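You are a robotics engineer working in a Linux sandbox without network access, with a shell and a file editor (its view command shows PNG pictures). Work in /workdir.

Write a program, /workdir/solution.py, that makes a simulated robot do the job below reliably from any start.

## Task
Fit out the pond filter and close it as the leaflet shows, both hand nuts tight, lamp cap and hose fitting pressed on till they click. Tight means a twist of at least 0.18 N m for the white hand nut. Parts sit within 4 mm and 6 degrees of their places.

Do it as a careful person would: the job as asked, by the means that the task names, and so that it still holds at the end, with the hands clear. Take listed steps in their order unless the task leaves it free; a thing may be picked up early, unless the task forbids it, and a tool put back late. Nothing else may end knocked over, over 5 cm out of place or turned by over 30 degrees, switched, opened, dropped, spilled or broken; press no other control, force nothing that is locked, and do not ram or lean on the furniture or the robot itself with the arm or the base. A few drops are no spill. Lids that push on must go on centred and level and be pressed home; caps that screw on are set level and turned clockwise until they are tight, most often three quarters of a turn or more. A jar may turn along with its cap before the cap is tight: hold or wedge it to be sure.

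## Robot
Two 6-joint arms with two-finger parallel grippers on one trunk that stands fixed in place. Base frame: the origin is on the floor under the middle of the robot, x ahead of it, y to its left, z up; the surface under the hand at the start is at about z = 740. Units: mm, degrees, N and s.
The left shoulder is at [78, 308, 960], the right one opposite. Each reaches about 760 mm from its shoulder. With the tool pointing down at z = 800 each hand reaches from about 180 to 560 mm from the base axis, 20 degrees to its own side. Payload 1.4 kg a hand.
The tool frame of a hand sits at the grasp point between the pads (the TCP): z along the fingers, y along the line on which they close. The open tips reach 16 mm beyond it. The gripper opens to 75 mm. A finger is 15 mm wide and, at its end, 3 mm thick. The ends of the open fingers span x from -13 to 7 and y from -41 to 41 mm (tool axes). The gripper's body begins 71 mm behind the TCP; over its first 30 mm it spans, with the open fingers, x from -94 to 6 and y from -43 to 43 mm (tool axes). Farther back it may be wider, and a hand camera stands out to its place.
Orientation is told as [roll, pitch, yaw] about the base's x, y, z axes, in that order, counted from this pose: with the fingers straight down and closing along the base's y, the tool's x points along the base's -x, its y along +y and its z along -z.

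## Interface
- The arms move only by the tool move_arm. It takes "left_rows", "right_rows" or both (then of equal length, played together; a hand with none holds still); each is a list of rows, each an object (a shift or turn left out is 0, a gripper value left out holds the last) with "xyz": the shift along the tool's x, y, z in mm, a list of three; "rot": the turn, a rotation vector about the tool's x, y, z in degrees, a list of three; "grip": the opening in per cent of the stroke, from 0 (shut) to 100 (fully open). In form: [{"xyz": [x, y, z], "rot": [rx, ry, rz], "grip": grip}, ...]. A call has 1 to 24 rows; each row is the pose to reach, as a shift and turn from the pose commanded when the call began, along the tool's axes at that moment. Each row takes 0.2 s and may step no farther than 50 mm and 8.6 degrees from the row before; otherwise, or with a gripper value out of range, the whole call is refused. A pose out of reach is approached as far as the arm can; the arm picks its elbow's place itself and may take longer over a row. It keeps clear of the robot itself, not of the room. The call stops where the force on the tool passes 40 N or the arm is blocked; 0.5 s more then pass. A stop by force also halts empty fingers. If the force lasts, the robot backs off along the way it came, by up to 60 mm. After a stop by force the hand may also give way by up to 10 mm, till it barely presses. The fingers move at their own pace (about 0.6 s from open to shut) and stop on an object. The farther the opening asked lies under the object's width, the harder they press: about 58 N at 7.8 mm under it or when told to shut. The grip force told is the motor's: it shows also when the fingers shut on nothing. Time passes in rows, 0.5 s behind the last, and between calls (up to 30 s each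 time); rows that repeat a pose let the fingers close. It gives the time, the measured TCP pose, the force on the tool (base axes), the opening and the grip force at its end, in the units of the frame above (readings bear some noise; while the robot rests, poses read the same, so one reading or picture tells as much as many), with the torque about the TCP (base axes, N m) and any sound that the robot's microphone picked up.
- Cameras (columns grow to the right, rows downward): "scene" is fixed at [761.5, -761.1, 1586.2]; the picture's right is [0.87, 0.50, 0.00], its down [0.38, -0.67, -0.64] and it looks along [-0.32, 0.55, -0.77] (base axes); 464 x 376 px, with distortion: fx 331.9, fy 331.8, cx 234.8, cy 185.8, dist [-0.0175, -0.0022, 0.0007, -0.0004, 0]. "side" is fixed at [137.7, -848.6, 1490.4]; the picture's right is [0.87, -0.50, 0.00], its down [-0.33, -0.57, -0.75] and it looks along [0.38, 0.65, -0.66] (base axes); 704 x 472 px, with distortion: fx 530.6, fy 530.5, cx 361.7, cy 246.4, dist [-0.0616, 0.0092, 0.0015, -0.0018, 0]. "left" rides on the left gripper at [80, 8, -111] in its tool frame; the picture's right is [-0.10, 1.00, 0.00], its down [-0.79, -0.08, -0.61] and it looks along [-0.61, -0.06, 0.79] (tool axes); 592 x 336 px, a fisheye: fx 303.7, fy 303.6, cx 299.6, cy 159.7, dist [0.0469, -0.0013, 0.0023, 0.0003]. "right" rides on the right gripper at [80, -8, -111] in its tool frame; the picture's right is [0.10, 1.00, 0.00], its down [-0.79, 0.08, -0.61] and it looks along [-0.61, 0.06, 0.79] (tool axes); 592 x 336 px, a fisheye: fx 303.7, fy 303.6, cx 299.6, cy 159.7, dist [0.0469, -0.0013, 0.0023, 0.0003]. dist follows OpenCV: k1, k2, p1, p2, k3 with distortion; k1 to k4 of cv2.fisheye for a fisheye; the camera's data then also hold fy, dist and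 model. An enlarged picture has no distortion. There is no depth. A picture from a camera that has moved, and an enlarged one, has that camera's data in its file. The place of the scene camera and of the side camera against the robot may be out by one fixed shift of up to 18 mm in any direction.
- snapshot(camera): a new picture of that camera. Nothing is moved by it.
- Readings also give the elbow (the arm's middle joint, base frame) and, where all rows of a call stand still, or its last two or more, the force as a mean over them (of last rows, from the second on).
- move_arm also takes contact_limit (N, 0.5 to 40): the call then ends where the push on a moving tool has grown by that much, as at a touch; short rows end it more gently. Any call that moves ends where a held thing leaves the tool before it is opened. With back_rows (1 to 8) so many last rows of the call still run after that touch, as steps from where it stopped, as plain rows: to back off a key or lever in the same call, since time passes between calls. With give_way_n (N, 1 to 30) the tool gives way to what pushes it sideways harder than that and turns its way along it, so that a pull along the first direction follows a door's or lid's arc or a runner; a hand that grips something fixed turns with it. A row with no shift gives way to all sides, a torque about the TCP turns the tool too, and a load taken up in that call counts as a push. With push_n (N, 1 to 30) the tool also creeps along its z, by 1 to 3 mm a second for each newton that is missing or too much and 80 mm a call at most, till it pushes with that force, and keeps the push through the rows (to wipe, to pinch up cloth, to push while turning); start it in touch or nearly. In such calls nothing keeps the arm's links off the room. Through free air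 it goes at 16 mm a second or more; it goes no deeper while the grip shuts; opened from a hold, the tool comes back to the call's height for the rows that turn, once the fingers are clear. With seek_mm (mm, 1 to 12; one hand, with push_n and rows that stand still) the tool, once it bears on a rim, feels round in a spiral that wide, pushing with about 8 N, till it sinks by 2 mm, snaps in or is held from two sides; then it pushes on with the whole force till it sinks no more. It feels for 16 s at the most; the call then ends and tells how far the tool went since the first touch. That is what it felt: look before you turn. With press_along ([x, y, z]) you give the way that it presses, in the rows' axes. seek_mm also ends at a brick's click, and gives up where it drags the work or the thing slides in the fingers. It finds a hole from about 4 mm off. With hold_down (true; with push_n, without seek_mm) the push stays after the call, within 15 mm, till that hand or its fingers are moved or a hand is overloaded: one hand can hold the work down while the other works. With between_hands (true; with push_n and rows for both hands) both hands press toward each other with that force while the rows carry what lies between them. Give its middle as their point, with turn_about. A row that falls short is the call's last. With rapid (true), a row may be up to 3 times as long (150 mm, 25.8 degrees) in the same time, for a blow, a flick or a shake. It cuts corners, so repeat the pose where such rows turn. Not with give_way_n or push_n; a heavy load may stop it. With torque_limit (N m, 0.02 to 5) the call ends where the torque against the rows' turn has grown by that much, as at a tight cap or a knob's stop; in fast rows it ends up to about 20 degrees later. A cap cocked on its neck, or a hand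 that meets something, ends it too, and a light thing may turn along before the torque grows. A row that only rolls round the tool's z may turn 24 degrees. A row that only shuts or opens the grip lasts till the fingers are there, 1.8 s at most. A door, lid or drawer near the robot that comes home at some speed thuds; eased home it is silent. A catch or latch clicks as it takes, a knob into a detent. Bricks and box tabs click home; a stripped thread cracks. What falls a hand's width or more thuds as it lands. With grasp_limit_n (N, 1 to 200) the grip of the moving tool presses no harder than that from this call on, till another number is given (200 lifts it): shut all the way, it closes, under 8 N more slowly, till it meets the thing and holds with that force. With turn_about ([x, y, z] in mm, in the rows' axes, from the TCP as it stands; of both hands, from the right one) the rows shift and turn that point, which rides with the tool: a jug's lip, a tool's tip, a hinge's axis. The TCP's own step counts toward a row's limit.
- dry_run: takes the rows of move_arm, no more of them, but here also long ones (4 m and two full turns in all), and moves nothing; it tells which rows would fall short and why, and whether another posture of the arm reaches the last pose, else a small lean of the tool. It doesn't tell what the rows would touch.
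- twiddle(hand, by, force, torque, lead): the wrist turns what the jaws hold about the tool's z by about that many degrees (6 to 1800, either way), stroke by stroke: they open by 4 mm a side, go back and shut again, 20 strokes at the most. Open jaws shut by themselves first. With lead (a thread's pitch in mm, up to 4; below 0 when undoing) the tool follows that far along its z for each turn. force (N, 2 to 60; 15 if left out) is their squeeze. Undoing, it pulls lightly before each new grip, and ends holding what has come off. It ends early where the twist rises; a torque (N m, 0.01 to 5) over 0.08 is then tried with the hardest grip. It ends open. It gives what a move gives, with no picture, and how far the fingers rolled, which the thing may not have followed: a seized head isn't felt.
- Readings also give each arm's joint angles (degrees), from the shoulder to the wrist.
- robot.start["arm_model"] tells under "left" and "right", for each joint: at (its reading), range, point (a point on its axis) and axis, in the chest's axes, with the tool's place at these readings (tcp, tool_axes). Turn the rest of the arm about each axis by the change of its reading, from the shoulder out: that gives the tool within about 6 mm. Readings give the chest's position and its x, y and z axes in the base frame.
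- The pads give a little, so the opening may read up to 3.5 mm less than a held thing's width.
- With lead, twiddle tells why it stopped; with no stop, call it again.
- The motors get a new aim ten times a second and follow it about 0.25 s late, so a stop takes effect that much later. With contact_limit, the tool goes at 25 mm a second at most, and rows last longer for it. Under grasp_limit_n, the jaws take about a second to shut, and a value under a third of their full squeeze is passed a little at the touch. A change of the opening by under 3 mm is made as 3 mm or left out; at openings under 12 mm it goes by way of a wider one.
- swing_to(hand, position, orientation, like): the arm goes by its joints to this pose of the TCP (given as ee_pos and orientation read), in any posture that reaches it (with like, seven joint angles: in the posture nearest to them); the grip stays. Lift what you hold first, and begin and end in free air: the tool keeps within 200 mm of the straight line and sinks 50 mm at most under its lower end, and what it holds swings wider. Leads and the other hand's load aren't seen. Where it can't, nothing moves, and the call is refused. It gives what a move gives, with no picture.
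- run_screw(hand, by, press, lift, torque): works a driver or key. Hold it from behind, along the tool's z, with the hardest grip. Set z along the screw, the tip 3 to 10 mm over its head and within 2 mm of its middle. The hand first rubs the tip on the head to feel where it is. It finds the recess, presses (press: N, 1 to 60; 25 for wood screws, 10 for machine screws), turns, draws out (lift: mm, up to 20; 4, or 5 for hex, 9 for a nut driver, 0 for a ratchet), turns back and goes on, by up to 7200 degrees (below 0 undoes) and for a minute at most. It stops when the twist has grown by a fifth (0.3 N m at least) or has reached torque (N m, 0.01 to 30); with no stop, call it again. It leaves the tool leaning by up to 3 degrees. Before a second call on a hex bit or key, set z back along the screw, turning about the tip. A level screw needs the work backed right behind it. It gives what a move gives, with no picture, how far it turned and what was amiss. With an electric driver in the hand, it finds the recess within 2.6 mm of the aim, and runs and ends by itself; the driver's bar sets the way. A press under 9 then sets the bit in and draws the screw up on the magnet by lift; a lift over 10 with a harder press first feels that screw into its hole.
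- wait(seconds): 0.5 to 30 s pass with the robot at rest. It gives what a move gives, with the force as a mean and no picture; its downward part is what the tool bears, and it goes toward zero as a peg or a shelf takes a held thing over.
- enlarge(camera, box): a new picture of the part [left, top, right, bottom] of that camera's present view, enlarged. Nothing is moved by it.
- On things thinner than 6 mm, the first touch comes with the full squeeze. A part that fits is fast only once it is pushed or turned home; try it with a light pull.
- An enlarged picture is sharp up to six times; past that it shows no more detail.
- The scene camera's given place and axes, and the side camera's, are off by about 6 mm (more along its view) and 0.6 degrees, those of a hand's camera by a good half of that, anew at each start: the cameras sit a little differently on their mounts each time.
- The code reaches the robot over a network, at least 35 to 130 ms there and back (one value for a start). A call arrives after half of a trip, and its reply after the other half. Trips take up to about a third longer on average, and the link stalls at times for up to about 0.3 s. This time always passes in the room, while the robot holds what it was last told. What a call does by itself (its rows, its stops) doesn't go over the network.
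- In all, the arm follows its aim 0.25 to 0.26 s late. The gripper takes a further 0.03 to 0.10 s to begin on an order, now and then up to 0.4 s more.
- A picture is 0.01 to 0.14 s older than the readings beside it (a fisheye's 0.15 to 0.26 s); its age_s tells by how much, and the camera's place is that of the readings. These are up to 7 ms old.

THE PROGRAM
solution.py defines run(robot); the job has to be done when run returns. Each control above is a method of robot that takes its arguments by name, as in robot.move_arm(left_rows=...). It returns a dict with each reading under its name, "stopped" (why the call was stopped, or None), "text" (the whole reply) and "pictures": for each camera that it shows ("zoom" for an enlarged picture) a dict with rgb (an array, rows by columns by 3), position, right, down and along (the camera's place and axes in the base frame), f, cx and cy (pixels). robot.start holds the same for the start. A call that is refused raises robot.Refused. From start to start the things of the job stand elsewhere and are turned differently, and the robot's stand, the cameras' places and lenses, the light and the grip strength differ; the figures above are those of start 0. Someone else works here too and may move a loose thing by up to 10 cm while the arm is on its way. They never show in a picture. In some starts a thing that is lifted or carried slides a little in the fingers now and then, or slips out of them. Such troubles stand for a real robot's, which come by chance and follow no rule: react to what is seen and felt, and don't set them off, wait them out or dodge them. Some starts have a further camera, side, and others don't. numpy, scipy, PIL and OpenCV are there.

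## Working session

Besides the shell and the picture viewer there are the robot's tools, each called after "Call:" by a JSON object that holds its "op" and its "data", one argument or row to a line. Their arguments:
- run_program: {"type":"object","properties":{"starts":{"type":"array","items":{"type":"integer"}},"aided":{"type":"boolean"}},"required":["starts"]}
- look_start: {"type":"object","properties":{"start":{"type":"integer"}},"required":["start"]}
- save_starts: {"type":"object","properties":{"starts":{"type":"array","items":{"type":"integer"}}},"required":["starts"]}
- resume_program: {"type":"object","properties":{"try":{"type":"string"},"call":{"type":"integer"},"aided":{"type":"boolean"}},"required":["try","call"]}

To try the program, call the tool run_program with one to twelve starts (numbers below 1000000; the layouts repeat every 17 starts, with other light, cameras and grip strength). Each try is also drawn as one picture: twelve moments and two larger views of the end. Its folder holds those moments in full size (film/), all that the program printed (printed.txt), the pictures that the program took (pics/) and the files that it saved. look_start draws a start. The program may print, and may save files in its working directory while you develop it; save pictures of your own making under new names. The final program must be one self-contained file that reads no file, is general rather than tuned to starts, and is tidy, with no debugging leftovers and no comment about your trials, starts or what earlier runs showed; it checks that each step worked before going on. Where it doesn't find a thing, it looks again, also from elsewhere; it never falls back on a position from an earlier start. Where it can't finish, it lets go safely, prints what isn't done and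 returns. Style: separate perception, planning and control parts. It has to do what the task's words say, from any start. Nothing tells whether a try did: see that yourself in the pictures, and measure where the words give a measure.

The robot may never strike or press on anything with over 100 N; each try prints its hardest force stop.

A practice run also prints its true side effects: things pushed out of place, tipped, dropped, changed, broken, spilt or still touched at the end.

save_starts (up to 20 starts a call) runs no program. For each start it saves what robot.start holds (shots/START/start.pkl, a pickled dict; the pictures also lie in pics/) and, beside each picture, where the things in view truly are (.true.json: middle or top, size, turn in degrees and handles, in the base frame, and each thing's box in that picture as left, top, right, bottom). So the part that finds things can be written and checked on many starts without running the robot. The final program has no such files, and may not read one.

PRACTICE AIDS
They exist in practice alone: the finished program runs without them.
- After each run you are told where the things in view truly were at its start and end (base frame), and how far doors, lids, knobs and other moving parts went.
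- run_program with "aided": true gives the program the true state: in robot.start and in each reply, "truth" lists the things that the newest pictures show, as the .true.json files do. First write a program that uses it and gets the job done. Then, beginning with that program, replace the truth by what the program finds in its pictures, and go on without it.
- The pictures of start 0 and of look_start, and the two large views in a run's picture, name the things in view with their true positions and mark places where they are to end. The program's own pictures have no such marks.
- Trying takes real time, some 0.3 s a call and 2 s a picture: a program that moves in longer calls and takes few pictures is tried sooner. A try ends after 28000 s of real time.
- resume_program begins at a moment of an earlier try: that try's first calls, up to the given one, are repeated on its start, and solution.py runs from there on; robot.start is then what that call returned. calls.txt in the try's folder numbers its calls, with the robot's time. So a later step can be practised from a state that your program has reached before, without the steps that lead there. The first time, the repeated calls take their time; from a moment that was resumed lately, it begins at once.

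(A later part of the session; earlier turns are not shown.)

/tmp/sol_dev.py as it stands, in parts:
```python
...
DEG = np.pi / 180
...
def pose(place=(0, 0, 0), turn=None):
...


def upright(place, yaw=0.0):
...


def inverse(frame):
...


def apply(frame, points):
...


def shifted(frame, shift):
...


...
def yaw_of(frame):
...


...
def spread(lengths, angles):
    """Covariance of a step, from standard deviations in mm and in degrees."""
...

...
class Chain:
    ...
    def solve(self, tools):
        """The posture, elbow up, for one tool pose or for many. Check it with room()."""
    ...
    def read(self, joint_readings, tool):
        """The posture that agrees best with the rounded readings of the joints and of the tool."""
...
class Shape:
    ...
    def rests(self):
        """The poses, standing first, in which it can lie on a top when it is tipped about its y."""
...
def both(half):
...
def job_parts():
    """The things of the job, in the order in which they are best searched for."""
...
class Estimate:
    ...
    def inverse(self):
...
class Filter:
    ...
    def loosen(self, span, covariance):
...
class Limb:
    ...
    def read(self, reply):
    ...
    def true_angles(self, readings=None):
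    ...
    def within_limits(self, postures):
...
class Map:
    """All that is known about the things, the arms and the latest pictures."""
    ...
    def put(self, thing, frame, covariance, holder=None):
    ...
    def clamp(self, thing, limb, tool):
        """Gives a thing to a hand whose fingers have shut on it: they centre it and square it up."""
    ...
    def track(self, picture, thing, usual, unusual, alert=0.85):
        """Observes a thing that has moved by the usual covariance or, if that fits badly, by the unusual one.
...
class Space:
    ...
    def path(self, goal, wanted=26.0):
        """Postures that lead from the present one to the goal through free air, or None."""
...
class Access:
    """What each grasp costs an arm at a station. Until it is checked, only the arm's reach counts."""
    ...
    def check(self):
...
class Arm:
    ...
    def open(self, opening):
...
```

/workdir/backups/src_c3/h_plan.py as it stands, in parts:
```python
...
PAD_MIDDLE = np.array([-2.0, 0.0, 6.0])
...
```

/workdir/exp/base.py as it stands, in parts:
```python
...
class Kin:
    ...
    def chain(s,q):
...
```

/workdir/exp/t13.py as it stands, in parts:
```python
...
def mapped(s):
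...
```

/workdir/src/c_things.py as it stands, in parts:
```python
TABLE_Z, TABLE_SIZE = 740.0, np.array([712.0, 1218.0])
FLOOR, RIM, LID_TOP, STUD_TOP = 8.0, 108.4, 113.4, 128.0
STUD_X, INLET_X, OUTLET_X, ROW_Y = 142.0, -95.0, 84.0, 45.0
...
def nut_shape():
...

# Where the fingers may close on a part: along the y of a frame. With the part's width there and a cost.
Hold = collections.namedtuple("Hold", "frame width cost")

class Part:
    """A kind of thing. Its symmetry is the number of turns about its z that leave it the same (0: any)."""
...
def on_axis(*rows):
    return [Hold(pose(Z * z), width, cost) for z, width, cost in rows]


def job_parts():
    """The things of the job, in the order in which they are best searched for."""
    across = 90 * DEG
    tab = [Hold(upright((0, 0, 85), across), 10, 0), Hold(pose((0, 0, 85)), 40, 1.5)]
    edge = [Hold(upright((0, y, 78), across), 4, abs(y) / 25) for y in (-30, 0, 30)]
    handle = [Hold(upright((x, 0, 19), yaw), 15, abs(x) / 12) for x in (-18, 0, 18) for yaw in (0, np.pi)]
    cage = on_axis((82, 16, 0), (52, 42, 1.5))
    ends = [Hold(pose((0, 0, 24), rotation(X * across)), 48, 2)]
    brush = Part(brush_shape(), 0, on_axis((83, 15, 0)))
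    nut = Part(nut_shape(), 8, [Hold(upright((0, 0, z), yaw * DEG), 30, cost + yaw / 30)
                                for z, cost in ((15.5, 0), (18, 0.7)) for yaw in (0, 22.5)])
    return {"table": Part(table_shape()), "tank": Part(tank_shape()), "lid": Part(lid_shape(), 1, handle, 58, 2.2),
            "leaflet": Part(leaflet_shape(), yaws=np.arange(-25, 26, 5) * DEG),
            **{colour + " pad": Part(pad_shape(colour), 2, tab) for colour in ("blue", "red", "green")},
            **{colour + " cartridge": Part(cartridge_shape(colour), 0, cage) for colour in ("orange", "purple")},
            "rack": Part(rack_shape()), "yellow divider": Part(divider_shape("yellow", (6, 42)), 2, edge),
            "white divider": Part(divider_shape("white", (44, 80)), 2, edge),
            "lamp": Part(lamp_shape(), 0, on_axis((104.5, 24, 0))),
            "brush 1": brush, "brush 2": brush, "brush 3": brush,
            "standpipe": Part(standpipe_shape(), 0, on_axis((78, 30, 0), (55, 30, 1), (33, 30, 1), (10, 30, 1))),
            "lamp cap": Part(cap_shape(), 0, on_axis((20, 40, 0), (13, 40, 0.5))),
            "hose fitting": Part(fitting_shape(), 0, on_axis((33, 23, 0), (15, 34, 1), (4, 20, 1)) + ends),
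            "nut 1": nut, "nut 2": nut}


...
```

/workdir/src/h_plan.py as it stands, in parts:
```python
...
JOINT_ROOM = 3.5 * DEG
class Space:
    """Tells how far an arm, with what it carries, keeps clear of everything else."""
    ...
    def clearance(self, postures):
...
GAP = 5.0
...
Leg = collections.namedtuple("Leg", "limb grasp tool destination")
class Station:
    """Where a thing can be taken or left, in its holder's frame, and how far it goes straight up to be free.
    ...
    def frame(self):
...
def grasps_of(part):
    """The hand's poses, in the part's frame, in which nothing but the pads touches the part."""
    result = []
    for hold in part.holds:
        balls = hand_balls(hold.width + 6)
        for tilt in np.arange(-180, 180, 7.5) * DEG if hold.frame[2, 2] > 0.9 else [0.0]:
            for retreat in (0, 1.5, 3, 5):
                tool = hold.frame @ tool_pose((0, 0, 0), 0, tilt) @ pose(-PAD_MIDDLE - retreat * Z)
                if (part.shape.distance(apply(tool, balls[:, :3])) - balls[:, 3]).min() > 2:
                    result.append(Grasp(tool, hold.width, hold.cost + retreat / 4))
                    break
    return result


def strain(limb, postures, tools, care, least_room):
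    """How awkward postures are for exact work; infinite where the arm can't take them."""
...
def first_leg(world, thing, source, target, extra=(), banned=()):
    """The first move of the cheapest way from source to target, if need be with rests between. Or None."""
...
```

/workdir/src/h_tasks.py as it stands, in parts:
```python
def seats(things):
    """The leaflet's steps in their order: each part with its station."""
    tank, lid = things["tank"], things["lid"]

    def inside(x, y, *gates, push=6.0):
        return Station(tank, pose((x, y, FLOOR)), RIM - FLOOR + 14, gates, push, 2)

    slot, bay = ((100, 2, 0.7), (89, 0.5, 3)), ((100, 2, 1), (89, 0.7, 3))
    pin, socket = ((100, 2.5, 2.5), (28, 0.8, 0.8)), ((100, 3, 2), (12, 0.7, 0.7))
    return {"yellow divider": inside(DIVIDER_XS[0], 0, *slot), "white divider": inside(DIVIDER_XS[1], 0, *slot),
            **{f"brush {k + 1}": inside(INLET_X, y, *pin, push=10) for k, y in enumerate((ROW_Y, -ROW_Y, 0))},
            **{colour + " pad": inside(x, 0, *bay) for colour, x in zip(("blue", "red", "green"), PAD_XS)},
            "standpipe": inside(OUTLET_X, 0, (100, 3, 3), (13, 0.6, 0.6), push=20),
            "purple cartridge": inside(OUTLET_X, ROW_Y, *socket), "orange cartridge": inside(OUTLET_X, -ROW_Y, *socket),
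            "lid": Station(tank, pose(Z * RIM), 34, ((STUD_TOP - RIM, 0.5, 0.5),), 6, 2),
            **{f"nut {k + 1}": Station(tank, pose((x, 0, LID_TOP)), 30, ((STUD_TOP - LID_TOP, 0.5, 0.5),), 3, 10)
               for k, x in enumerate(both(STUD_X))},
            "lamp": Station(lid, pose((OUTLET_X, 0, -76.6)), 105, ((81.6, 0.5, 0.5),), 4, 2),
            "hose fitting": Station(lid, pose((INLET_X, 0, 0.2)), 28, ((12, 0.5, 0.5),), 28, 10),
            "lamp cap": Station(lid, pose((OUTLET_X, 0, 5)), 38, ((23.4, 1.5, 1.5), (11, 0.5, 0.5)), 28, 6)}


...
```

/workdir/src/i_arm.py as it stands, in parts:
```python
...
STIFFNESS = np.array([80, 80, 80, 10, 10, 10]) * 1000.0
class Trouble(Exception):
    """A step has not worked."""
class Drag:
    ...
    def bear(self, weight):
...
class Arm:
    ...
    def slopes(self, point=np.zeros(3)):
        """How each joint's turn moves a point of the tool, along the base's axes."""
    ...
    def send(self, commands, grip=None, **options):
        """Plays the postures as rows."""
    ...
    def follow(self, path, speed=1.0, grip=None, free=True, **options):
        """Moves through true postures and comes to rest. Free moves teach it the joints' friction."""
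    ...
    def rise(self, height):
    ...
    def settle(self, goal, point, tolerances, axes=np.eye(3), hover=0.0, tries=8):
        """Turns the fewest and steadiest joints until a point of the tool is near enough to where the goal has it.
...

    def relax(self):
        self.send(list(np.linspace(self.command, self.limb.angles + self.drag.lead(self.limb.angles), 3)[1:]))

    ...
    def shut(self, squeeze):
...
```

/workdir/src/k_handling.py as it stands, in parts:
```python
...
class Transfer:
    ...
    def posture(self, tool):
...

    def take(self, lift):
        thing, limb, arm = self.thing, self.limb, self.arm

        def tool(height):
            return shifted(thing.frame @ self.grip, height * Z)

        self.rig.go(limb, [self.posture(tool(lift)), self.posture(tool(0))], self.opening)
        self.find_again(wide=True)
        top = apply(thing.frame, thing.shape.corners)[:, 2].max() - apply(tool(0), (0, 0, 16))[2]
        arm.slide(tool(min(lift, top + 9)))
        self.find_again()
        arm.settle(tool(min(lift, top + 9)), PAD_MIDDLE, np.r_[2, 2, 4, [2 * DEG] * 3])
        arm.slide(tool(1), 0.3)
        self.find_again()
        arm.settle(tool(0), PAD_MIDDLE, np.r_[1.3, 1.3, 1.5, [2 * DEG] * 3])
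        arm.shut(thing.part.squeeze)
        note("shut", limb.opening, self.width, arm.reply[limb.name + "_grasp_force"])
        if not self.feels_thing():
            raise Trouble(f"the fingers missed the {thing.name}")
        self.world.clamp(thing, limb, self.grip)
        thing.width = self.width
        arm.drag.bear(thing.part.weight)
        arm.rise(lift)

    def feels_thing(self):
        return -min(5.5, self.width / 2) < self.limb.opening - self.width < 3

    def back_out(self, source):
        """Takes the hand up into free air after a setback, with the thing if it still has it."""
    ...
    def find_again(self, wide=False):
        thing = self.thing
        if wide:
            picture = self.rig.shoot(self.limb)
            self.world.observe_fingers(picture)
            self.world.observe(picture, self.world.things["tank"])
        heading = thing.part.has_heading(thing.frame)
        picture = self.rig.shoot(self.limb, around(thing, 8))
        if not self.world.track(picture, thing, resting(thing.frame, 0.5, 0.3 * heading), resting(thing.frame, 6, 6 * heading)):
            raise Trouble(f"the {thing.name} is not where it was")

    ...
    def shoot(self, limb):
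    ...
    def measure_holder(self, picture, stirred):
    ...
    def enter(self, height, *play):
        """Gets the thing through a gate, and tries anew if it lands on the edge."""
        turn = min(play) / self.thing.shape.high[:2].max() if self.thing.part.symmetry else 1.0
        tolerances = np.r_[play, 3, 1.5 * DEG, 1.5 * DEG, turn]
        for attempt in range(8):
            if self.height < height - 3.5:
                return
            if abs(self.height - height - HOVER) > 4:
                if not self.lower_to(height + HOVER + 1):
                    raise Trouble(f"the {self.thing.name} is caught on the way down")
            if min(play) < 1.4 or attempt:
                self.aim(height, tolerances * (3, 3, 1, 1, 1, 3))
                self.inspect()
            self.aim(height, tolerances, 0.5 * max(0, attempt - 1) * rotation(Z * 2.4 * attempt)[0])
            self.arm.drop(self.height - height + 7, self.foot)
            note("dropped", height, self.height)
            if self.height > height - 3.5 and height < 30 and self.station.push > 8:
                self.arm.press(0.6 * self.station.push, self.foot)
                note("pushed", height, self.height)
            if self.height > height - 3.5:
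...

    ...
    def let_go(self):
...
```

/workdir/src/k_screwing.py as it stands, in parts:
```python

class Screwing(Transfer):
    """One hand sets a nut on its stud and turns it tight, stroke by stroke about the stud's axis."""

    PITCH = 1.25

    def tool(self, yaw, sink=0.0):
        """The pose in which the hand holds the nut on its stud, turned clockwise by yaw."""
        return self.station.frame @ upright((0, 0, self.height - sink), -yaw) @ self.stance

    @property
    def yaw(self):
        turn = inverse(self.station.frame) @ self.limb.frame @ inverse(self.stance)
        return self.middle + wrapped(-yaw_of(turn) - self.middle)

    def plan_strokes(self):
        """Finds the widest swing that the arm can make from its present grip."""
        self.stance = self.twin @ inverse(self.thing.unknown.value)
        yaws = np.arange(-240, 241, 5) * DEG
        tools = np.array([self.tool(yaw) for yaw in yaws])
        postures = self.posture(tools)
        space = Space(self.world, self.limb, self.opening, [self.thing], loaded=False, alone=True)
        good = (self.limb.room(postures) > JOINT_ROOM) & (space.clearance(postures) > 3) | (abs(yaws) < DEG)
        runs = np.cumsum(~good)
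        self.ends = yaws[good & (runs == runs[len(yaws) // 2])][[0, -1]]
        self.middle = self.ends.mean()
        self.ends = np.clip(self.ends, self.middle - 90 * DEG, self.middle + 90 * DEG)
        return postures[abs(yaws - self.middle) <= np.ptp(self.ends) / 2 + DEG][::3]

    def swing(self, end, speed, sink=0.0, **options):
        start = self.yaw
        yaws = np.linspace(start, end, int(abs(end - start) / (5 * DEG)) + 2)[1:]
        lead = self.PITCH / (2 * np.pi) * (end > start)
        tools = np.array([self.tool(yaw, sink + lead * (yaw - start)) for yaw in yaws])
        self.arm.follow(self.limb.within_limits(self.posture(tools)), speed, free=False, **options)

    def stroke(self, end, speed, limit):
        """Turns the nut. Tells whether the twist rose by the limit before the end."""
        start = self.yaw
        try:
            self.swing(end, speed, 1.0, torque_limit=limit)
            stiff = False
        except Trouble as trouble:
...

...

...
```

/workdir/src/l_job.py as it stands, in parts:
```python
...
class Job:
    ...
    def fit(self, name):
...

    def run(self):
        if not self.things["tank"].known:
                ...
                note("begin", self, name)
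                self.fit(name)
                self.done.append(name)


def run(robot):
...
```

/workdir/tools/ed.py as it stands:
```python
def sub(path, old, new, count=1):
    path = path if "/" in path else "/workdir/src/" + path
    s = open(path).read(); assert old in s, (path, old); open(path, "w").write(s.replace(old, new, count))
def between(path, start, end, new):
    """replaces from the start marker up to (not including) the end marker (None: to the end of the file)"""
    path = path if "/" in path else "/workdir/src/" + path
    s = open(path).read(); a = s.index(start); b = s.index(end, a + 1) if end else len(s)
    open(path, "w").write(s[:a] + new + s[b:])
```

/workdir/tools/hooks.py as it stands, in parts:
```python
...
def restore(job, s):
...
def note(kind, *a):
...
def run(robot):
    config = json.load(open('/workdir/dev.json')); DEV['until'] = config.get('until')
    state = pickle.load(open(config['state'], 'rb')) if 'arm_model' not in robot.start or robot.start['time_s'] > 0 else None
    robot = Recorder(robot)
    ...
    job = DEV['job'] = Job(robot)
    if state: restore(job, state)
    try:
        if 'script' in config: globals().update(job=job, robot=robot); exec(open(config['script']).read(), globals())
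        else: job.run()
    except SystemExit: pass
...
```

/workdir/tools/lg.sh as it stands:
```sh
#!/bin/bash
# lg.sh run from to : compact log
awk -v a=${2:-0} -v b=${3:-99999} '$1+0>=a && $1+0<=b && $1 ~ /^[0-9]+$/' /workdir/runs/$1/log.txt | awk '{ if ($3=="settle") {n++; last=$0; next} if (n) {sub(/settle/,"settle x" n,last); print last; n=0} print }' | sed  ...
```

```bash
cd /workdir; cat > exp/t22.py <<'E'
import sys; sys.path[:0]=['/workdir/tools']
from replay import *
def load(path):
    s=pickle.load(open(path,'rb')); W=Map(s['start'],job_parts()); W.filter.covariance=s['cov']
    for u,v in zip(W.filter.unknowns,s['values']): u.value=v
    for n,(h,p) in s['things'].items(): W.things[n].holder=W.limbs.get(h) or W.things.get(h); W.things[n].placed=p
    for n,l in W.limbs.items(): l.angles,l.play,l.opening=s['limbs'][n]
    return W
if __name__=='__main__':
  for f in sys.argv[1:]:
    W=load('/workdir/runs/'+f); T=W.things['tank'].frame; print(f,T[:3,3],T[2,:2]/DEG)
    for n,t in W.things.items():
        if t.holder is W.things['tank']: print('  ',n,t.unknown.value[:3,3].round(1),end='')
    print()
E
python exp/t22.py 025_start5/state_788.pkl 016_start0/state_626.pkl
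```

```text
025_start5/state_788.pkl [410.63  42.17 738.8 ] [ 0.11 -0.3 ]
   lid [  0.5   0.1 109. ]   blue pad [-42.8   1.3  10.1]   red pad [-9.7  0.8 10.4]   green pad [20.6  0.6 11.5]   orange cartridge [ 83.1 -46.1  10.3]   purple cartridge [83.6 45.3  9.6]   yellow divider [-63.8   1.    9.5]   white divider [41.7 -1.8 11.4]   brush 1 [-94.7  45.9   8.9]   brush 2 [-95.6 -46.1   9. ]   brush 3 [-95.8   0.2   9.2]   standpipe [85.2  1.   8.2]   nut 1 [-141.7    0.1  115.5]
016_start0/state_626.pkl [518.78 -63.69 737.83] [ 0.06 -0.23]
   lid [  0.2  -0.3 109.1]   blue pad [-45.    1.1   9.4]   red pad [-11.6   0.4   9.1]   green pad [21.9 -0.8  9.2]   orange cartridge [ 83.3 -45.7   9.6]   purple cartridge [84.7 45.4  9.6]   yellow divider [-63.9  -0.5   9.7]   white divider [41.5 -0.1  9.4]   brush 1 [-95.8  45.4   8.6]   brush 2 [-96.2 -45.4   8.5]   brush 3 [-95.3   0.5   8.8]   standpipe [82.5 -0.1  8.8]
```

```bash
cd /workdir; python - <<'E'
import sys; sys.path.insert(0,'tools')
from ed import *
sub('c_things.py','FLOOR, RIM, LID_TOP, STUD_TOP = 8.0, 108.4, 113.4, 128.0','FLOOR, RIM, LID_TOP, THREAD_TOP, STUD_TOP = 8.0, 108.4, 113.4, 121.0, 128.0')
sub('h_tasks.py','''Station(tank, pose((x, 0, LID_TOP)), 30, ((STUD_TOP - LID_TOP, 0.5, 0.5),), 3, 10)''','''Station(tank, pose((x, 0, THREAD_TOP)), 24, ((STUD_TOP - THREAD_TOP, 0.5, 0.5),), 4, 2)''')
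sub('h_tasks.py','105, ((81.6, 0.5, 0.5),), 4, 2)','105, ((81.6, 0.5, 0.5), (11, 0.7, 0.7)), 4, 2)')
open('src/h_plan.py','a').write('''

def screwing_leg(world, nut, station):
    """The arm and the grasp for turning a nut on its stud, and how far that arm can swing to either side.

    The hand heads away from its shoulder. There the big joints hardly move, so their friction hides no twist.
    """
    swings, options = np.arange(0, 91, 10) * DEG, []
    for limb, grasp in itertools.product(world.limbs.values(), grasps_of(nut.part)):
        if abs(grasp.tool[1, 1] - 1) > 1e-3 or grasp.tool[2, 2] > -0.6:
            continue
        outward = np.arctan2(*(station.frame[:3, 3] - limb.chain.base)[1::-1])
        tools = np.array([[upright(station.frame[:3, 3], outward + yaw) @ grasp.tool for yaw in both(swing)]
                          for swing in swings])
        postures = limb.chain.solve(tools)
        good = np.isfinite(strain(limb, postures, tools, 0, JOINT_ROOM))
        if good[:3].all():
            good &= Space(world, limb, grasp.width + 2 * GAP, [nut], alone=True).clearance(postures) > 3
            reach = swings[np.cumprod(good.all(1)).sum() - 1] * good[0].all()
            cost = grasp.cost + strain(limb, postures[0, 0], tools[0, 0], 3, 0) + 1 / (reach + 1e-3)
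            options.append((cost, Leg(limb, grasp, tools[0, 0], station), reach))
    return min(options, key=lambda option: option[0], default=(0, None, 0))[1:]
''')
sub('k_handling.py','''    def take(self, lift):
        thing, limb, arm = self.thing, self.limb, self.arm
''','''    def approach(self, lift, later=()):
        """Brings the open fingers round the thing. The other arm makes way for that and for the later postures."""
        thing, limb, arm = self.thing, self.limb, self.arm
''')
sub('k_handling.py','self.posture(tool(0))], self.opening)','self.posture(tool(0)), *later], self.opening)')
between('k_handling.py','''        arm.shut(thing.part.squeeze)
        note("shut"''','    def feels_thing','''
    def close(self):
        self.arm.shut(self.thing.part.squeeze)
        note("shut", self.limb.opening, self.width)
        if not self.feels_thing():
            raise Trouble(f"the fingers missed the {self.thing.name}")

    def take(self, lift):
        self.approach(lift)
        self.close()
        self.world.clamp(self.thing, self.limb, self.grip)
        self.thing.width = self.width
        self.arm.drag.bear(self.thing.part.weight)
        self.arm.rise(lift)

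''')
sub('i_arm.py','''    def relax(self):''','''    def twist(self, axis, wanted, most):
        """Turns clockwise about a vertical axis, in small steps. Tells whether the twist has reached what is wanted."""
        start, readings = self.limb.frame, self.limb.angles - self.limb.true_angles()
        rates = np.linalg.solve(self.slopes(apply(inverse(start), axis)), np.r_[0, 0, 0, -Z])
        lead = self.drag.lead(self.limb.angles, np.clip(25 * rates, -1, 1))
        friction = rates @ (STIFFNESS * (lead - self.drag.lead(self.limb.angles)))
        for angle in np.arange(1.5 * DEG, most, 1.5 * DEG):
            command = self.chain.solve(upright(axis, -angle) @ pose(-axis) @ start) + readings + lead
            self.send([(self.command + command) / 2] + [command] * 3)
            load = self.load()
            felt = load[5] + np.cross(self.limb.frame[:3, 3] - axis, load[:3])[2] - friction
            note("twist", angle / DEG, (yaw_of(start) - yaw_of(self.limb.frame)) / DEG, felt, friction)
            if felt > wanted:
                break
        self.relax()
        return felt > wanted

    def relax(self):''')
open('src/k_screwing.py','w').write('''

class Screwing(Transfer):
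    """One hand turns a nut that sits on its stud, stroke by stroke, until it is tight."""

    PITCH, TIGHT = 1.25, 350.0

    def __init__(self, rig, thing, leg, reach):
        super().__init__(rig, thing, leg)
        self.reach, self.stance = reach, inverse(self.station.frame) @ leg.tool
        self.grip = inverse(thing.frame) @ self.tool(0)
        self.twin = np.eye(4)

    def tool(self, yaw, sink=0.0):
        """The pose in which the hand holds the nut, turned clockwise by yaw from the middle of its swing."""
        return self.station.frame @ upright((0, 0, self.height - sink), -yaw) @ self.stance

    @property
    def yaw(self):
        return -yaw_of(inverse(self.station.frame) @ self.limb.frame @ inverse(self.stance))

    def swing(self, end, speed, sink=0.0, **options):
        yaws = np.linspace(self.yaw, end, int(abs(end - self.yaw) / (5 * DEG)) + 2)[1:]
        tools = np.array([self.tool(yaw, sink) for yaw in yaws])
        self.arm.follow(self.limb.within_limits(self.posture(tools)), speed, free=False, **options)

    def grip_at(self, yaw):
        """Opens the fingers, swings to yaw and takes the nut anew."""
        thing, start = self.thing, self.yaw
        self.arm.open(self.opening)
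        self.swing(yaw, 1.0)
        picture = self.shoot(self.limb)
        self.measure_holder(picture, True)
        if not self.world.track(picture, thing, spread((0.1, 0.1, 0.2), (0.1, 0.1, 3)), spread((0.5, 0.5, 2), (1, 1, 12))):
            self.find_again()
        self.arm.settle(self.tool(yaw), PAD_MIDDLE, np.r_[1.3, 1.3, 1.5, 2 * DEG, 2 * DEG, 4 * DEG])
        self.close()
        self.gripped_at = self.yaw

    def count_turn(self):
        turn = self.yaw - self.gripped_at
        self.thing.unknown.value = self.thing.unknown.value @ upright(-Z * self.PITCH * turn / (2 * np.pi), -turn)
        self.gripped_at += turn
        note("turned", turn / DEG, self.height)

    def stroke(self, end):
        """Turns the nut, and tells whether it became stiff on the way."""
        try:
            self.swing(end, 0.6, 1.5, torque_limit=self.TIGHT / 1000)
        except Trouble as trouble:
            if "torque" not in str(trouble):
                raise
            return True
        finally:
            self.count_turn()
        return False

    def run(self):
        self.approach(24, self.posture(np.array([self.tool(share * self.reach) for share in (-1, -0.5, 0.5, 1)])))
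        turned = 0.0
        while turned < 10 * 2 * np.pi:
            reach = self.reach if self.height > 4.2 else min(self.reach, 30 * DEG)
            turned += 2 * reach
            self.grip_at(-reach)
            if not self.stroke(reach):
                continue
            self.grip_at(-8 * DEG)
            tight = self.arm.twist(self.station.frame[:3, 3], self.TIGHT, 26 * DEG)
            self.count_turn()
            if tight and self.height < 6:
                return self.let_go()
            if tight:
                self.stroke(-self.reach)
        raise Trouble(f"the {self.thing.name} does not get tight")
''')
sub('k_screwing.py','thing, start = self.thing, self.yaw','thing = self.thing')
sub('k_screwing.py','self.twin = np.eye(4)','self.twin, self.gripped_at = np.eye(4), 0.0')
sub('l_job.py','''    def run(self):''','''    def tighten(self, name):
        nut, seat = self.things[name], self.seats[name]
        station = Station(seat.holder, shifted(seat.local, (LID_TOP - THREAD_TOP) * Z), 24)
        for _ in range(4):
            leg, reach = screwing_leg(self.world, nut, station)
            if leg is None:
                raise Trouble(f"the {name} is out of reach")
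            note("leg", leg.limb.name, reach / DEG, np.arccos(-leg.tool[2, 2]) / DEG)
            screwing = Screwing(self.rig, nut, leg, reach)
            try:
                return screwing.run()
            except Trouble as trouble:
                note("trouble", trouble)
                screwing.back_out(seat)
        raise Trouble(f"the {name} could not be tightened")

    def run(self):''')
sub('l_job.py','''                self.fit(name)
''','''                self.fit(name)
                if "nut" in name:
                    self.tighten(name)
''')
sub('c_things.py','nut = Part(nut_shape(), 8,','nut = Part(nut_shape(), 8,')
sub('k_handling.py','''turn = min(play) / self.thing.shape.high[:2].max() if self.thing.part.symmetry else 1.0''','''turn = min(play) / self.thing.shape.high[:2].max() if self.thing.part.symmetry in (1, 2) else 1.0''')
sub('/workdir/tools/hooks.py',"    if state: restore(job, state)\n","    if state: restore(job, state)\n    if state and 'nut 1' not in job.done and state['calls'] in (597, 626):\n        for n in ('nut 1', 'nut 2'): job.world.filter.loosen(job.things[n].unknown.span, spread(0, (0, 0, 12)))\n")
sub('/workdir/tools/hooks.py',"""state = pickle.load(open(config['state'], 'rb')) if""","""state = pickle.load(open(config['state'][os.getcwd().split('start')[-1]], 'rb')) if""")
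E
echo '{"state":{"5":"/workdir/runs/016_start5/state_597.pkl","0":"/workdir/runs/016_start0/state_626.pkl"}}' > dev.json; tools/build.sh tools/hooks.py
```

```text
(no output)
```

Call:
{"op": "resume_program", "data": {
  "try": "016_start5",
  "call": 597
}}

```text
start 5: the program ran to its end; ended at 2079 s after 446 calls; force stops 0; side effects: none; picture: runs/027_start5/film.png
truly, at the start (base frame, mm): filter tank middle [420.0, 50.0, 804.0], turned -90.0 degrees; yellow divider middle [233.0, 17.0, 792.0], turned -9.0 degrees; white divider middle [277.0, 10.0, 792.0], turned -9.0 degrees; grey standpipe middle [343.0, 283.0, 784.0], turned -109.0 degrees; orange cartridge middle [526.0, 537.0, 786.0], turned -107.0 degrees; purple cartridge middle [235.0, 265.0, 786.0], turned -137.0 degrees; blue filter pad middle [499.0, 343.0, 787.0], turned -59.0 degrees; red filter pad middle [561.0, 123.0, 787.0], turned -168.0 degrees; green filter pad middle [405.0, 513.0, 787.0], turned -88.0 degrees; black filter brush middle [609.0, 432.0, 786.0], turned -51.0 degrees; black filter brush middle [236.0, 390.0, 786.0], turned 140.0 degrees; black filter brush middle [390.0, 384.0, 786.0], turned -164.0 degrees; green filter lid middle [410.0, -222.0, 755.0], turned 0.0 degrees; ultraviolet lamp middle [237.0, -95.0, 801.0], turned -99.0 degrees; white hand nut middle [392.0, -347.0, 749.0], turned -115.0 degrees; white hand nut middle [637.0, -291.0, 749.0], turned -148.0 degrees
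truly, at the end (base frame, mm): filter tank middle [420.0, 50.0, 804.0], turned -90.0 degrees; black filter brush middle [420.0, 145.0, 794.0], turned 33.0 degrees; green filter lid middle [419.0, 49.0, 863.0], turned -90.0 degrees; ultraviolet lamp middle [418.0, -35.0, 826.0], turned -16.0 degrees; white hand nut middle [419.0, -92.0, 862.0], turned -90.0 degrees; white hand nut middle [421.0, 192.0, 862.0], turned -135.0 degrees; purple lamp cap middle [470.0, -446.0, 756.0], turned 4.0 degrees; yellow hose fitting middle [240.0, -352.0, 755.0], turned 67.0 degrees; wooden parts stand middle [249.0, -16.0, 757.0], turned -99.0 degrees; leaflet middle [726.0, 78.0, 873.0], turned -91.0 degrees
  File "solution.py", line 2496, in run
    else: job.run()
          ~~~~~~~^^
  File "solution.py", line 2400, in run
    self.fit(name)
    ~~~~~~~~^^^^^^
  File "solution.py", line 2360, in fit
    raise Trouble(f"the {name} is out of reach")
<run_path>.Trouble: the hose fitting is out of reach

done 15 calls 1043 cpu 40
```

```bash
cd /workdir; tools/lg.sh 027_start5 0 9999 150 | grep -v -E "track |settle|inspect|shut" | head -150
```

```text
 597 0 == BEGIN nut 1 cpu 0
 597 0 leg ([('right', ([414., 185., 860.]), 37)], (12.5))
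 620 1046 dropped 7.0 1.25
 622 1049 press 4.0 [ -0.7 -0.8 5.3 -10. 20. 40. ] [409.2 180.8 880.9]
 623 1050 seated 0.48
 630 1055 left nut 1 [ 0.1 -0. 1.4] [ 0.1 -0.2 -0.1] sd [0.4 0.5 0.3] [0.3 0.3 0.7] grip 
 630 1055 leg left 90.0 0.0
 646 1095 turned 179.14 8.59
 655 1124 turned 177.93 8.03
 664 1153 turned 177.7 7.46
 672 1181 turned 179.85 6.86
 681 1211 turned 177.93 6.25
 689 1238 turned 179.72 5.63
 697 1264 turned 179.39 5.04
 706 1293 turned 178.01 4.44
 714 1320 turned 180.09 3.83
 722 1341 turned 59.79 3.39
 727 1354 turned 59.49 2.98
 733 1367 turned 57.58 2.66
 738 1379 turned 59.87 2.37
 743 1391 turned 59.69 2.1
 748 1404 turned 59.42 1.84
 753 1416 turned 60.02 1.55
 758 1428 turned 59.76 1.25
 763 1440 turned 59.27 0.93
 769 1453 reply stopped in row 12 (left hand): the torque grew by the amount asked; the commanded pose is now the measured one ['stopped in row 12 (le
 769 1453 turned 32.86 0.76
 782 1473 twist 1.5 1.5 -190.54 246.37
 783 1474 twist 3.0 3.19 -200.43 246.37
 784 1476 twist 4.5 4.51 -149.74 246.37
 785 1477 twist 6.0 5.38 -31.53 246.37
 786 1479 twist 7.5 5.96 18.48 246.37
 787 1480 twist 9.0 7.19 123.21 246.37
 788 1482 twist 10.5 8.08 191.83 246.37
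 789 1483 twist 12.0 9.08 241.84 246.37
 790 1484 twist 13.5 10.24 303.02 246.37
 791 1486 twist 15.0 11.5 296.16 246.37
 792 1487 twist 16.5 12.82 366.09 246.37
 793 1488 turned 12.77 0.85
 797 1492 left nut 1 [ 0.4 -0.2 1.4] [ -0.4 -0.4 109.1] sd [0.4 0.4 0.7] [0.5 0.4 0.5] grip 
 797 1492 == BEGIN nut 2 cpu 17
 797 1492 leg ([('right', ([409., -99., 861.]), 0)], (6.0))
 823 1534 dropped 7.0 1.66
 825 1537 press 4.0 [ 0.9 -0.1 7.4 -60. 70. -20. ] [ 407. -101.2 883.1]
 826 1538 seated -0.74
 833 1543 left nut 2 [ 0.6 -1.2 -0.3] [-0.2 -0.3 0.4] sd [0.7 0.6 0.7] [0.3 0.3 0.7] grip 
 833 1543 leg right 90.0 0.0
 850 1581 turned 178.58 8.48
 859 1612 turned 177.17 8.54
 868 1644 turned 176.88 8.15
 877 1674 turned 177.11 7.69
 886 1704 turned 176.72 7.21
 894 1732 turned 179.39 6.53
 904 1765 turned 179.47 5.95
 913 1796 turned 178.2 5.38
 922 1826 turned 176.98 4.95
 931 1857 turned 178.02 4.43
 940 1889 turned 177.48 3.84
 946 1904 turned 59.06 3.42
 951 1918 turned 59.14 3.21
 956 1933 turned 59.02 2.96
 961 1949 turned 58.69 2.71
 966 1959 reply stopped in row 12 (right hand): the torque grew by the amount asked; the commanded pose is now the measured one ['stopped in row 12 (r
 966 1959 turned 28.88 2.71
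 979 1979 twist 1.5 1.57 -225.25 254.66
 980 1980 twist 3.0 2.89 -189.65 254.66
 981 1982 twist 4.5 3.41 -30.33 254.66
 982 1983 twist 6.0 4.36 72.02 254.66
 983 1985 twist 7.5 5.41 160.22 254.66
 984 1986 twist 9.0 6.5 212.97 254.66
 985 1988 twist 10.5 7.37 219.78 254.66
 986 1989 twist 12.0 8.77 282.34 254.66
 987 1990 twist 13.5 10.33 311.96 254.66
 988 1992 twist 15.0 11.45 342.51 254.66
 989 1993 twist 16.5 12.86 341.37 254.66
 990 1995 twist 18.0 14.01 330.77 254.66
 991 1996 twist 19.5 15.43 372.91 254.66
 992 1997 turned 15.38 2.87
 996 2001 left nut 2 [ 1.1 -0.6 3.4] [-0. -0.9 65. ] sd [0.4 0.4 0.6] [0.5 0.5 0.6] grip 
 996 2001 == BEGIN lamp cpu 32
 996 2001 leg ([('right', ([407., -42., 771.]), 8)], (8.2))
1026 2056 dropped 81.6 73.88
1033 2067 dropped 11 3.08
1035 2070 press 4.0 [ -0.8 -1. 5.8 -10. 130. 10. ] [408.3 -42.6 882.1]
1036 2071 seated 1.76
1043 2078 left lamp [0.8 0.5 2.4] [ 0.9 -0.8 -0.4] sd [0.7 0.8 0.5] [0.3 0.3 1.3] grip 
1043 2078 == BEGIN hose fitting cpu 37
1043 2078 Traceback (most recent call last):
```

```bash
cd /workdir; mkdir -p backups/src_c6a; cp src/* backups/src_c6a/; python - <<'E'
import sys; sys.path.insert(0,'tools')
from ed import *
s=open('src/i_arm.py').read()
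if 'friction = rates' in s:
    sub('i_arm.py','''        friction = rates @ (STIFFNESS * (lead - self.drag.lead(self.limb.angles)))
''','')
    sub('i_arm.py','load[:3])[2] - friction','load[:3])[2]')
    sub('i_arm.py','felt, friction)','felt)')
    sub('k_screwing.py','PITCH, TIGHT = 1.25, 350.0','PITCH, STIFF, TIGHT = 1.25, 0.35, 450.0')
    sub('k_screwing.py','torque_limit=self.TIGHT / 1000','torque_limit=self.STIFF')
E
cat exp/t13.py; cat > exp/t23.py <<'E'
import sys; sys.path[:0]=['/workdir/tools','/workdir/exp']
from replay import *
from t22 import load
W=load('/workdir/runs/027_start5/state_1043.pkl'); th=W.things['hose fitting']; seat=seats(W.things)['hose fitting']
G=grasps_of(th.part); print(len(G), len(th.shape.rests),[r[2,2].round(2) for r in th.shape.rests])
print(th.frame)
desc=lambda g:'w%d z%.0f a%.0f'%(g.width,apply(g.tool,PAD_MIDDLE)[2],np.degrees(np.arctan2(g.tool[0,2],-g.tool[2,2])))
for nm,st in (('source',Station(None,th.frame)),('seat',seat)):
    for l in W.limbs.values():
        a=Access(W,l,th,st,G); n0=np.isfinite(a.costs).sum(); a.check()
        print(nm,l.name,n0,[(desc(g),round(float(c),1)) for g,c in zip(G,a.costs) if np.isfinite(c)])
E
python exp/t23.py
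```

```text
import sys; sys.path[:0]=['/workdir/exp']
from t11 import *
import os
def mapped(s):
    f=f'/tmp/map{s}.pkl'
    W,gen=replay(f'runs/008_start{s}/log.pkl',parts)
    if not os.path.exists(f):
        V,P=test(s); pickle.dump(({n:t.frame for n,t in V.things.items()},{n:l.errors.value for n,l in V.limbs.items()}),open(f,'wb'))
    F,E=pickle.load(open(f,'rb')); list(gen)
    for n in F: W.put(W.things[n],F[n],spread(1,.2))
    for n in E: W.limbs[n].errors.value=E[n]
    return W
if __name__=='__main__':
  for s in map(int,sys.argv[1:]):
    W=mapped(s); T=W.things; print('== start',s,T['tank'].frame[:2,3],yaw_of(T['tank'].frame)/DEG)
    for n,tg in seats(T).items():
        t0=time.time(); t=T[n]
        t.route=None; leg=first_leg(W,t,Station(None,t.frame),tg,askew_rests(T['tank']) if n=='lid' else [])
        r=t.route
        print(' %-16s'%n,t.frame[:2,3].round(),'%.1fs'%(time.time()-t0),r and (' > '.join('%s %s %d'%(a[0],p[:2],k) for a,p,k in r[0]),float(r[1])))
        W.put(t,tg.local,spread(1,.2),tg.holder)
82 3 [np.float64(1.0), np.float64(-0.21), np.float64(-1.0)]
[[  -0.08   -0.91    0.4   213.54]
 [  -0.18    0.41    0.89 -376.73]
 [  -0.98   -0.     -0.2   759.96]
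 [   0.      0.      0.      1.  ]]
source left 8 []
source right 48 [('w23 z34 a-82', 2.3), ('w23 z33 a-75', 5.3), ('w23 z33 a68', 4.3), ('w23 z33 a75', 3.2), ('w23 z33 a82', 2.7), ('w23 z33 a90', 2.4), ('w23 z33 a98', 2.1), ('w23 z33 a105', 2.3), ('w23 z33 a112', 2.8), ('w34 z15 a60', 4.5), ('w34 z15 a68', 2.6), ('w34 z15 a75', 2.1), ('w34 z15 a82', 1.6), ('w34 z15 a90', 1.2), ('w34 z15 a98', 1.1), ('w34 z15 a105', 1.4), ('w34 z15 a112', 2.3), ('w34 z15 a120', 3.3), ('w20 z-0 a150', 7.7)]
seat left 46 [('w23 z33 a-38', 18.8), ('w23 z33 a-30', 11.8), ('w23 z33 a-23', 6.7), ('w23 z33 a-15', 3.1), ('w23 z33 a-7', 0.9), ('w23 z33 a0', 0.0), ('w23 z33 a7', 0.7), ('w23 z33 a15', 2.8), ('w23 z33 a23', 6.3), ('w23 z33 a30', 11.4), ('w23 z34 a38', 17.6)]
seat right 30 [('w23 z33 a-45', 27.2), ('w23 z33 a30', 11.4), ('w23 z34 a38', 17.6), ('w23 z34 a45', 25.4)]
```

```bash
cd /workdir; ls /tmp/map*.pkl; python - <<'E'
import sys; sys.path.insert(0,'tools')
from ed import *
sub('h_tasks.py','28, ((12, 0.5, 0.5),), 28, 10)','28, ((12, 0.5, 0.5),), 6, 2)')
sub('h_tasks.py','(11, 0.5, 0.5)), 28, 6)','(11, 0.5, 0.5)), 6, 2)')
sub('c_things.py','Hold = collections.namedtuple("Hold", "frame width cost")','Hold = collections.namedtuple("Hold", "frame width cost retreat", defaults=[0])')
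sub('c_things.py','''# Where the fingers may close on a part: along the y of a frame. With the part's width there and a cost.''','''# Where the fingers may close on a part: along the y of a frame. With the part's width there, a cost,
# and how much nearer to their tips than the middle of the pads they take it.''')
sub('c_things.py','''    return [Hold(pose(Z * z), width, cost) for z, width, cost in rows]''','''    return [Hold(pose(Z * z), *rest) for z, *rest in rows]''')
sub('c_things.py','on_axis((33, 23, 0), (15, 34, 1), (4, 20, 1)) + ends','on_axis((33, 23, 0), (39, 23, 0, 4.5), (15, 34, 1), (4, 20, 1)) + ends')
sub('h_plan.py','for retreat in (0, 1.5, 3, 5):','for retreat in np.clip((0, 1.5, 3, 5), hold.retreat, None):')
E
cat > exp/t24.py <<'E'
import sys; sys.path[:0]=['/workdir/exp']
from t13 import *
for s in map(int,sys.argv[1:]):
    W=mapped(s); T=W.things; S=seats(T); th=T['hose fitting']; F=th.frame.copy()
    for n in list(S)[:15]: W.put(T[n],S[n].local,spread(1,.2),S[n].holder)
    print('== start',s,T['tank'].frame[:2,3].round(),round(yaw_of(T['tank'].frame)/DEG),F[:2,3].round())
    for yaw in (0,90,180,270):
        W.put(th,upright(np.r_[F[:2,3],TABLE_Z],yaw*DEG+.3)@th.shape.rests[1],spread(1,.2))
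        t0=time.time(); th.route=None; leg=first_leg(W,th,Station(None,th.frame),S['hose fitting']); r=th.route
        print('  ',yaw,'%.1fs'%(time.time()-t0),r and (' > '.join('%s %s %d'%(a[0],p,k) for a,p,k in r[0]),float(r[1])))
E
python exp/t24.py 0 1 2 4 5 7 8
```

```text
/tmp/map0.pkl
/tmp/map2.pkl
/tmp/map4.pkl
== start 0 [522. -64.] -109 [ 349. -194.]
   0 6.2s None
   90 6.6s ('r [553.  25. 848.] 90', 28.7)
   180 7.7s ('l [553.  25. 848.] 90', 29.9)
   270 1.9s ('r [553.  25. 848.] 67', 21.1)
1 t 28 gauge 11 mm -1.7 deg, resid max 1.6, yaw max 21.4 flip [1.   0.78] table [539. -13.] missing []
    tank 85/73 lid 88/86 leaflet 94/86 blue pad 66/65 red pad 71/63 green pa 68/65 orange c 73 purple c 76 rack 76/75 brush 1 74/73 brush 2 72/62 brush 3 61 standpip 82 lamp cap 68 hose fit 81/52 nut 1 96/89 nut 2 90/20 fit z -0.2
== start 1 [475. -19.] -82 [ 335. -176.]
   0 7.4s None
   90 6.3s ('r [462.  75. 847.] 90', 28.8)
   180 5.5s ('l [462.  75. 847.] 82', 28.8)
   270 1.5s ('r [462.  75. 847.] 67', 20.8)
== start 2 [533.  33.] 78 [357. -98.]
   0 5.3s None
   90 5.8s ('r [512. -59. 847.] 82', 25.8)
   180 1.6s ('l [512. -59. 847.] 75', 23.0)
   270 1.5s ('r [512. -59. 847.] 67', 21.3)
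== start 4 [465.  25.] -87 [646. -68.]
   0 1.7s None
   90 1.7s None
   180 1.8s None
   270 1.8s None
5 t 28 gauge 10 mm -1.5 deg, resid max 1.4, yaw max 21.2 flip [1.   0.74] table [483.  40.] missing []
    tank 90/73 lid 84/84 leaflet 87/87 blue pad 87/75 red pad 64/63 green pa 75/60 orange c 81/11 purple c 84/17 rack 71/68 brush 1 84/78 brush 2 79/60 brush 3 60 standpip 88 lamp cap 85 hose fit 83/51 nut 1 96/90 nut 2 90/27 fit z -0.2
== start 5 [412.  40.] -92 [ 212. -377.]
   0 1.8s ('r [415. 135. 847.] 67', 20.6)
   90 7.2s None
   180 6.8s None
   270 1.8s ('r [415. 135. 847.] 67', 20.6)
7 t 25 gauge 4 mm -0.7 deg, resid max 1.1, yaw max 22.1 flip [1.   0.74] table [473.  -4.] missing []
    tank 92/92 lid 94/93 leaflet 96/96 blue pad 77/77 red pad 60/60 green pa 72/69 orange c 68 purple c 77 rack 70/69 brush 1 77/63 brush 2 63/61 brush 3 64 standpip 84 lamp cap 86 hose fit 82/45 nut 1 95/92 nut 2 92/26 fit z -0.2
== start 7 [409.  43.] -87 [ 247. -119.]
   0 6.7s None
   90 6.7s ('r [405. 137. 848.] 90', 30.4)
   180 6.8s None
   270 1.8s ('r [405. 137. 848.] 68', 21.2)
8 t 24 gauge 9 mm -0.6 deg, resid max 1.0, yaw max 21.9 flip [1.   0.66] table [530.   9.] missing []
    tank 89/35 lid 90/71 leaflet 97/94 blue pad 69/69 red pad 64/57 green pa 84/84 orange c 82 purple c 88/15 rack 69/69 brush 1 80/78 brush 2 79/74 brush 3 76 standpip 83 lamp cap 91 hose fit 83/48 nut 1 95/95 nut 2 95 fit z -0.2
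== start 8 [517.  38.] 92 [ 345. -153.]
   0 6.9s None
   90 2.1s ('r [521. -57. 847.] 75', 22.9)
   180 2.0s ('l [521. -57. 847.] 75', 23.1)
   270 1.9s ('r [521. -57. 847.] 67', 20.9)
```

```bash
cd /workdir; ls; wc -l src/*; cat dev.json; cat tools/build.sh
```

```text
__pycache__
backups
dev.json
exp
pics
runs
shots
solution.py
src
start0
tools
view
   101 src/a_head.py
    95 src/a_kinematics.py
   156 src/b_solids.py
    60 src/c_robot.py
   159 src/c_things.py
   295 src/d_vision.py
   146 src/e_filter.py
   153 src/f_map.py
   245 src/g_search.py
   317 src/h_plan.py
    27 src/h_tasks.py
   201 src/i_arm.py
    77 src/j_rig.py
   208 src/k_handling.py
    74 src/k_screwing.py
    93 src/l_job.py
  2407 total
{"state":{"5":"/workdir/runs/016_start5/state_597.pkl","0":"/workdir/runs/016_start0/state_626.pkl"}}
#!/bin/bash
cd /workdir; cat src/*.py "$@" > solution.py; python3 -m py_compile solution.py
```

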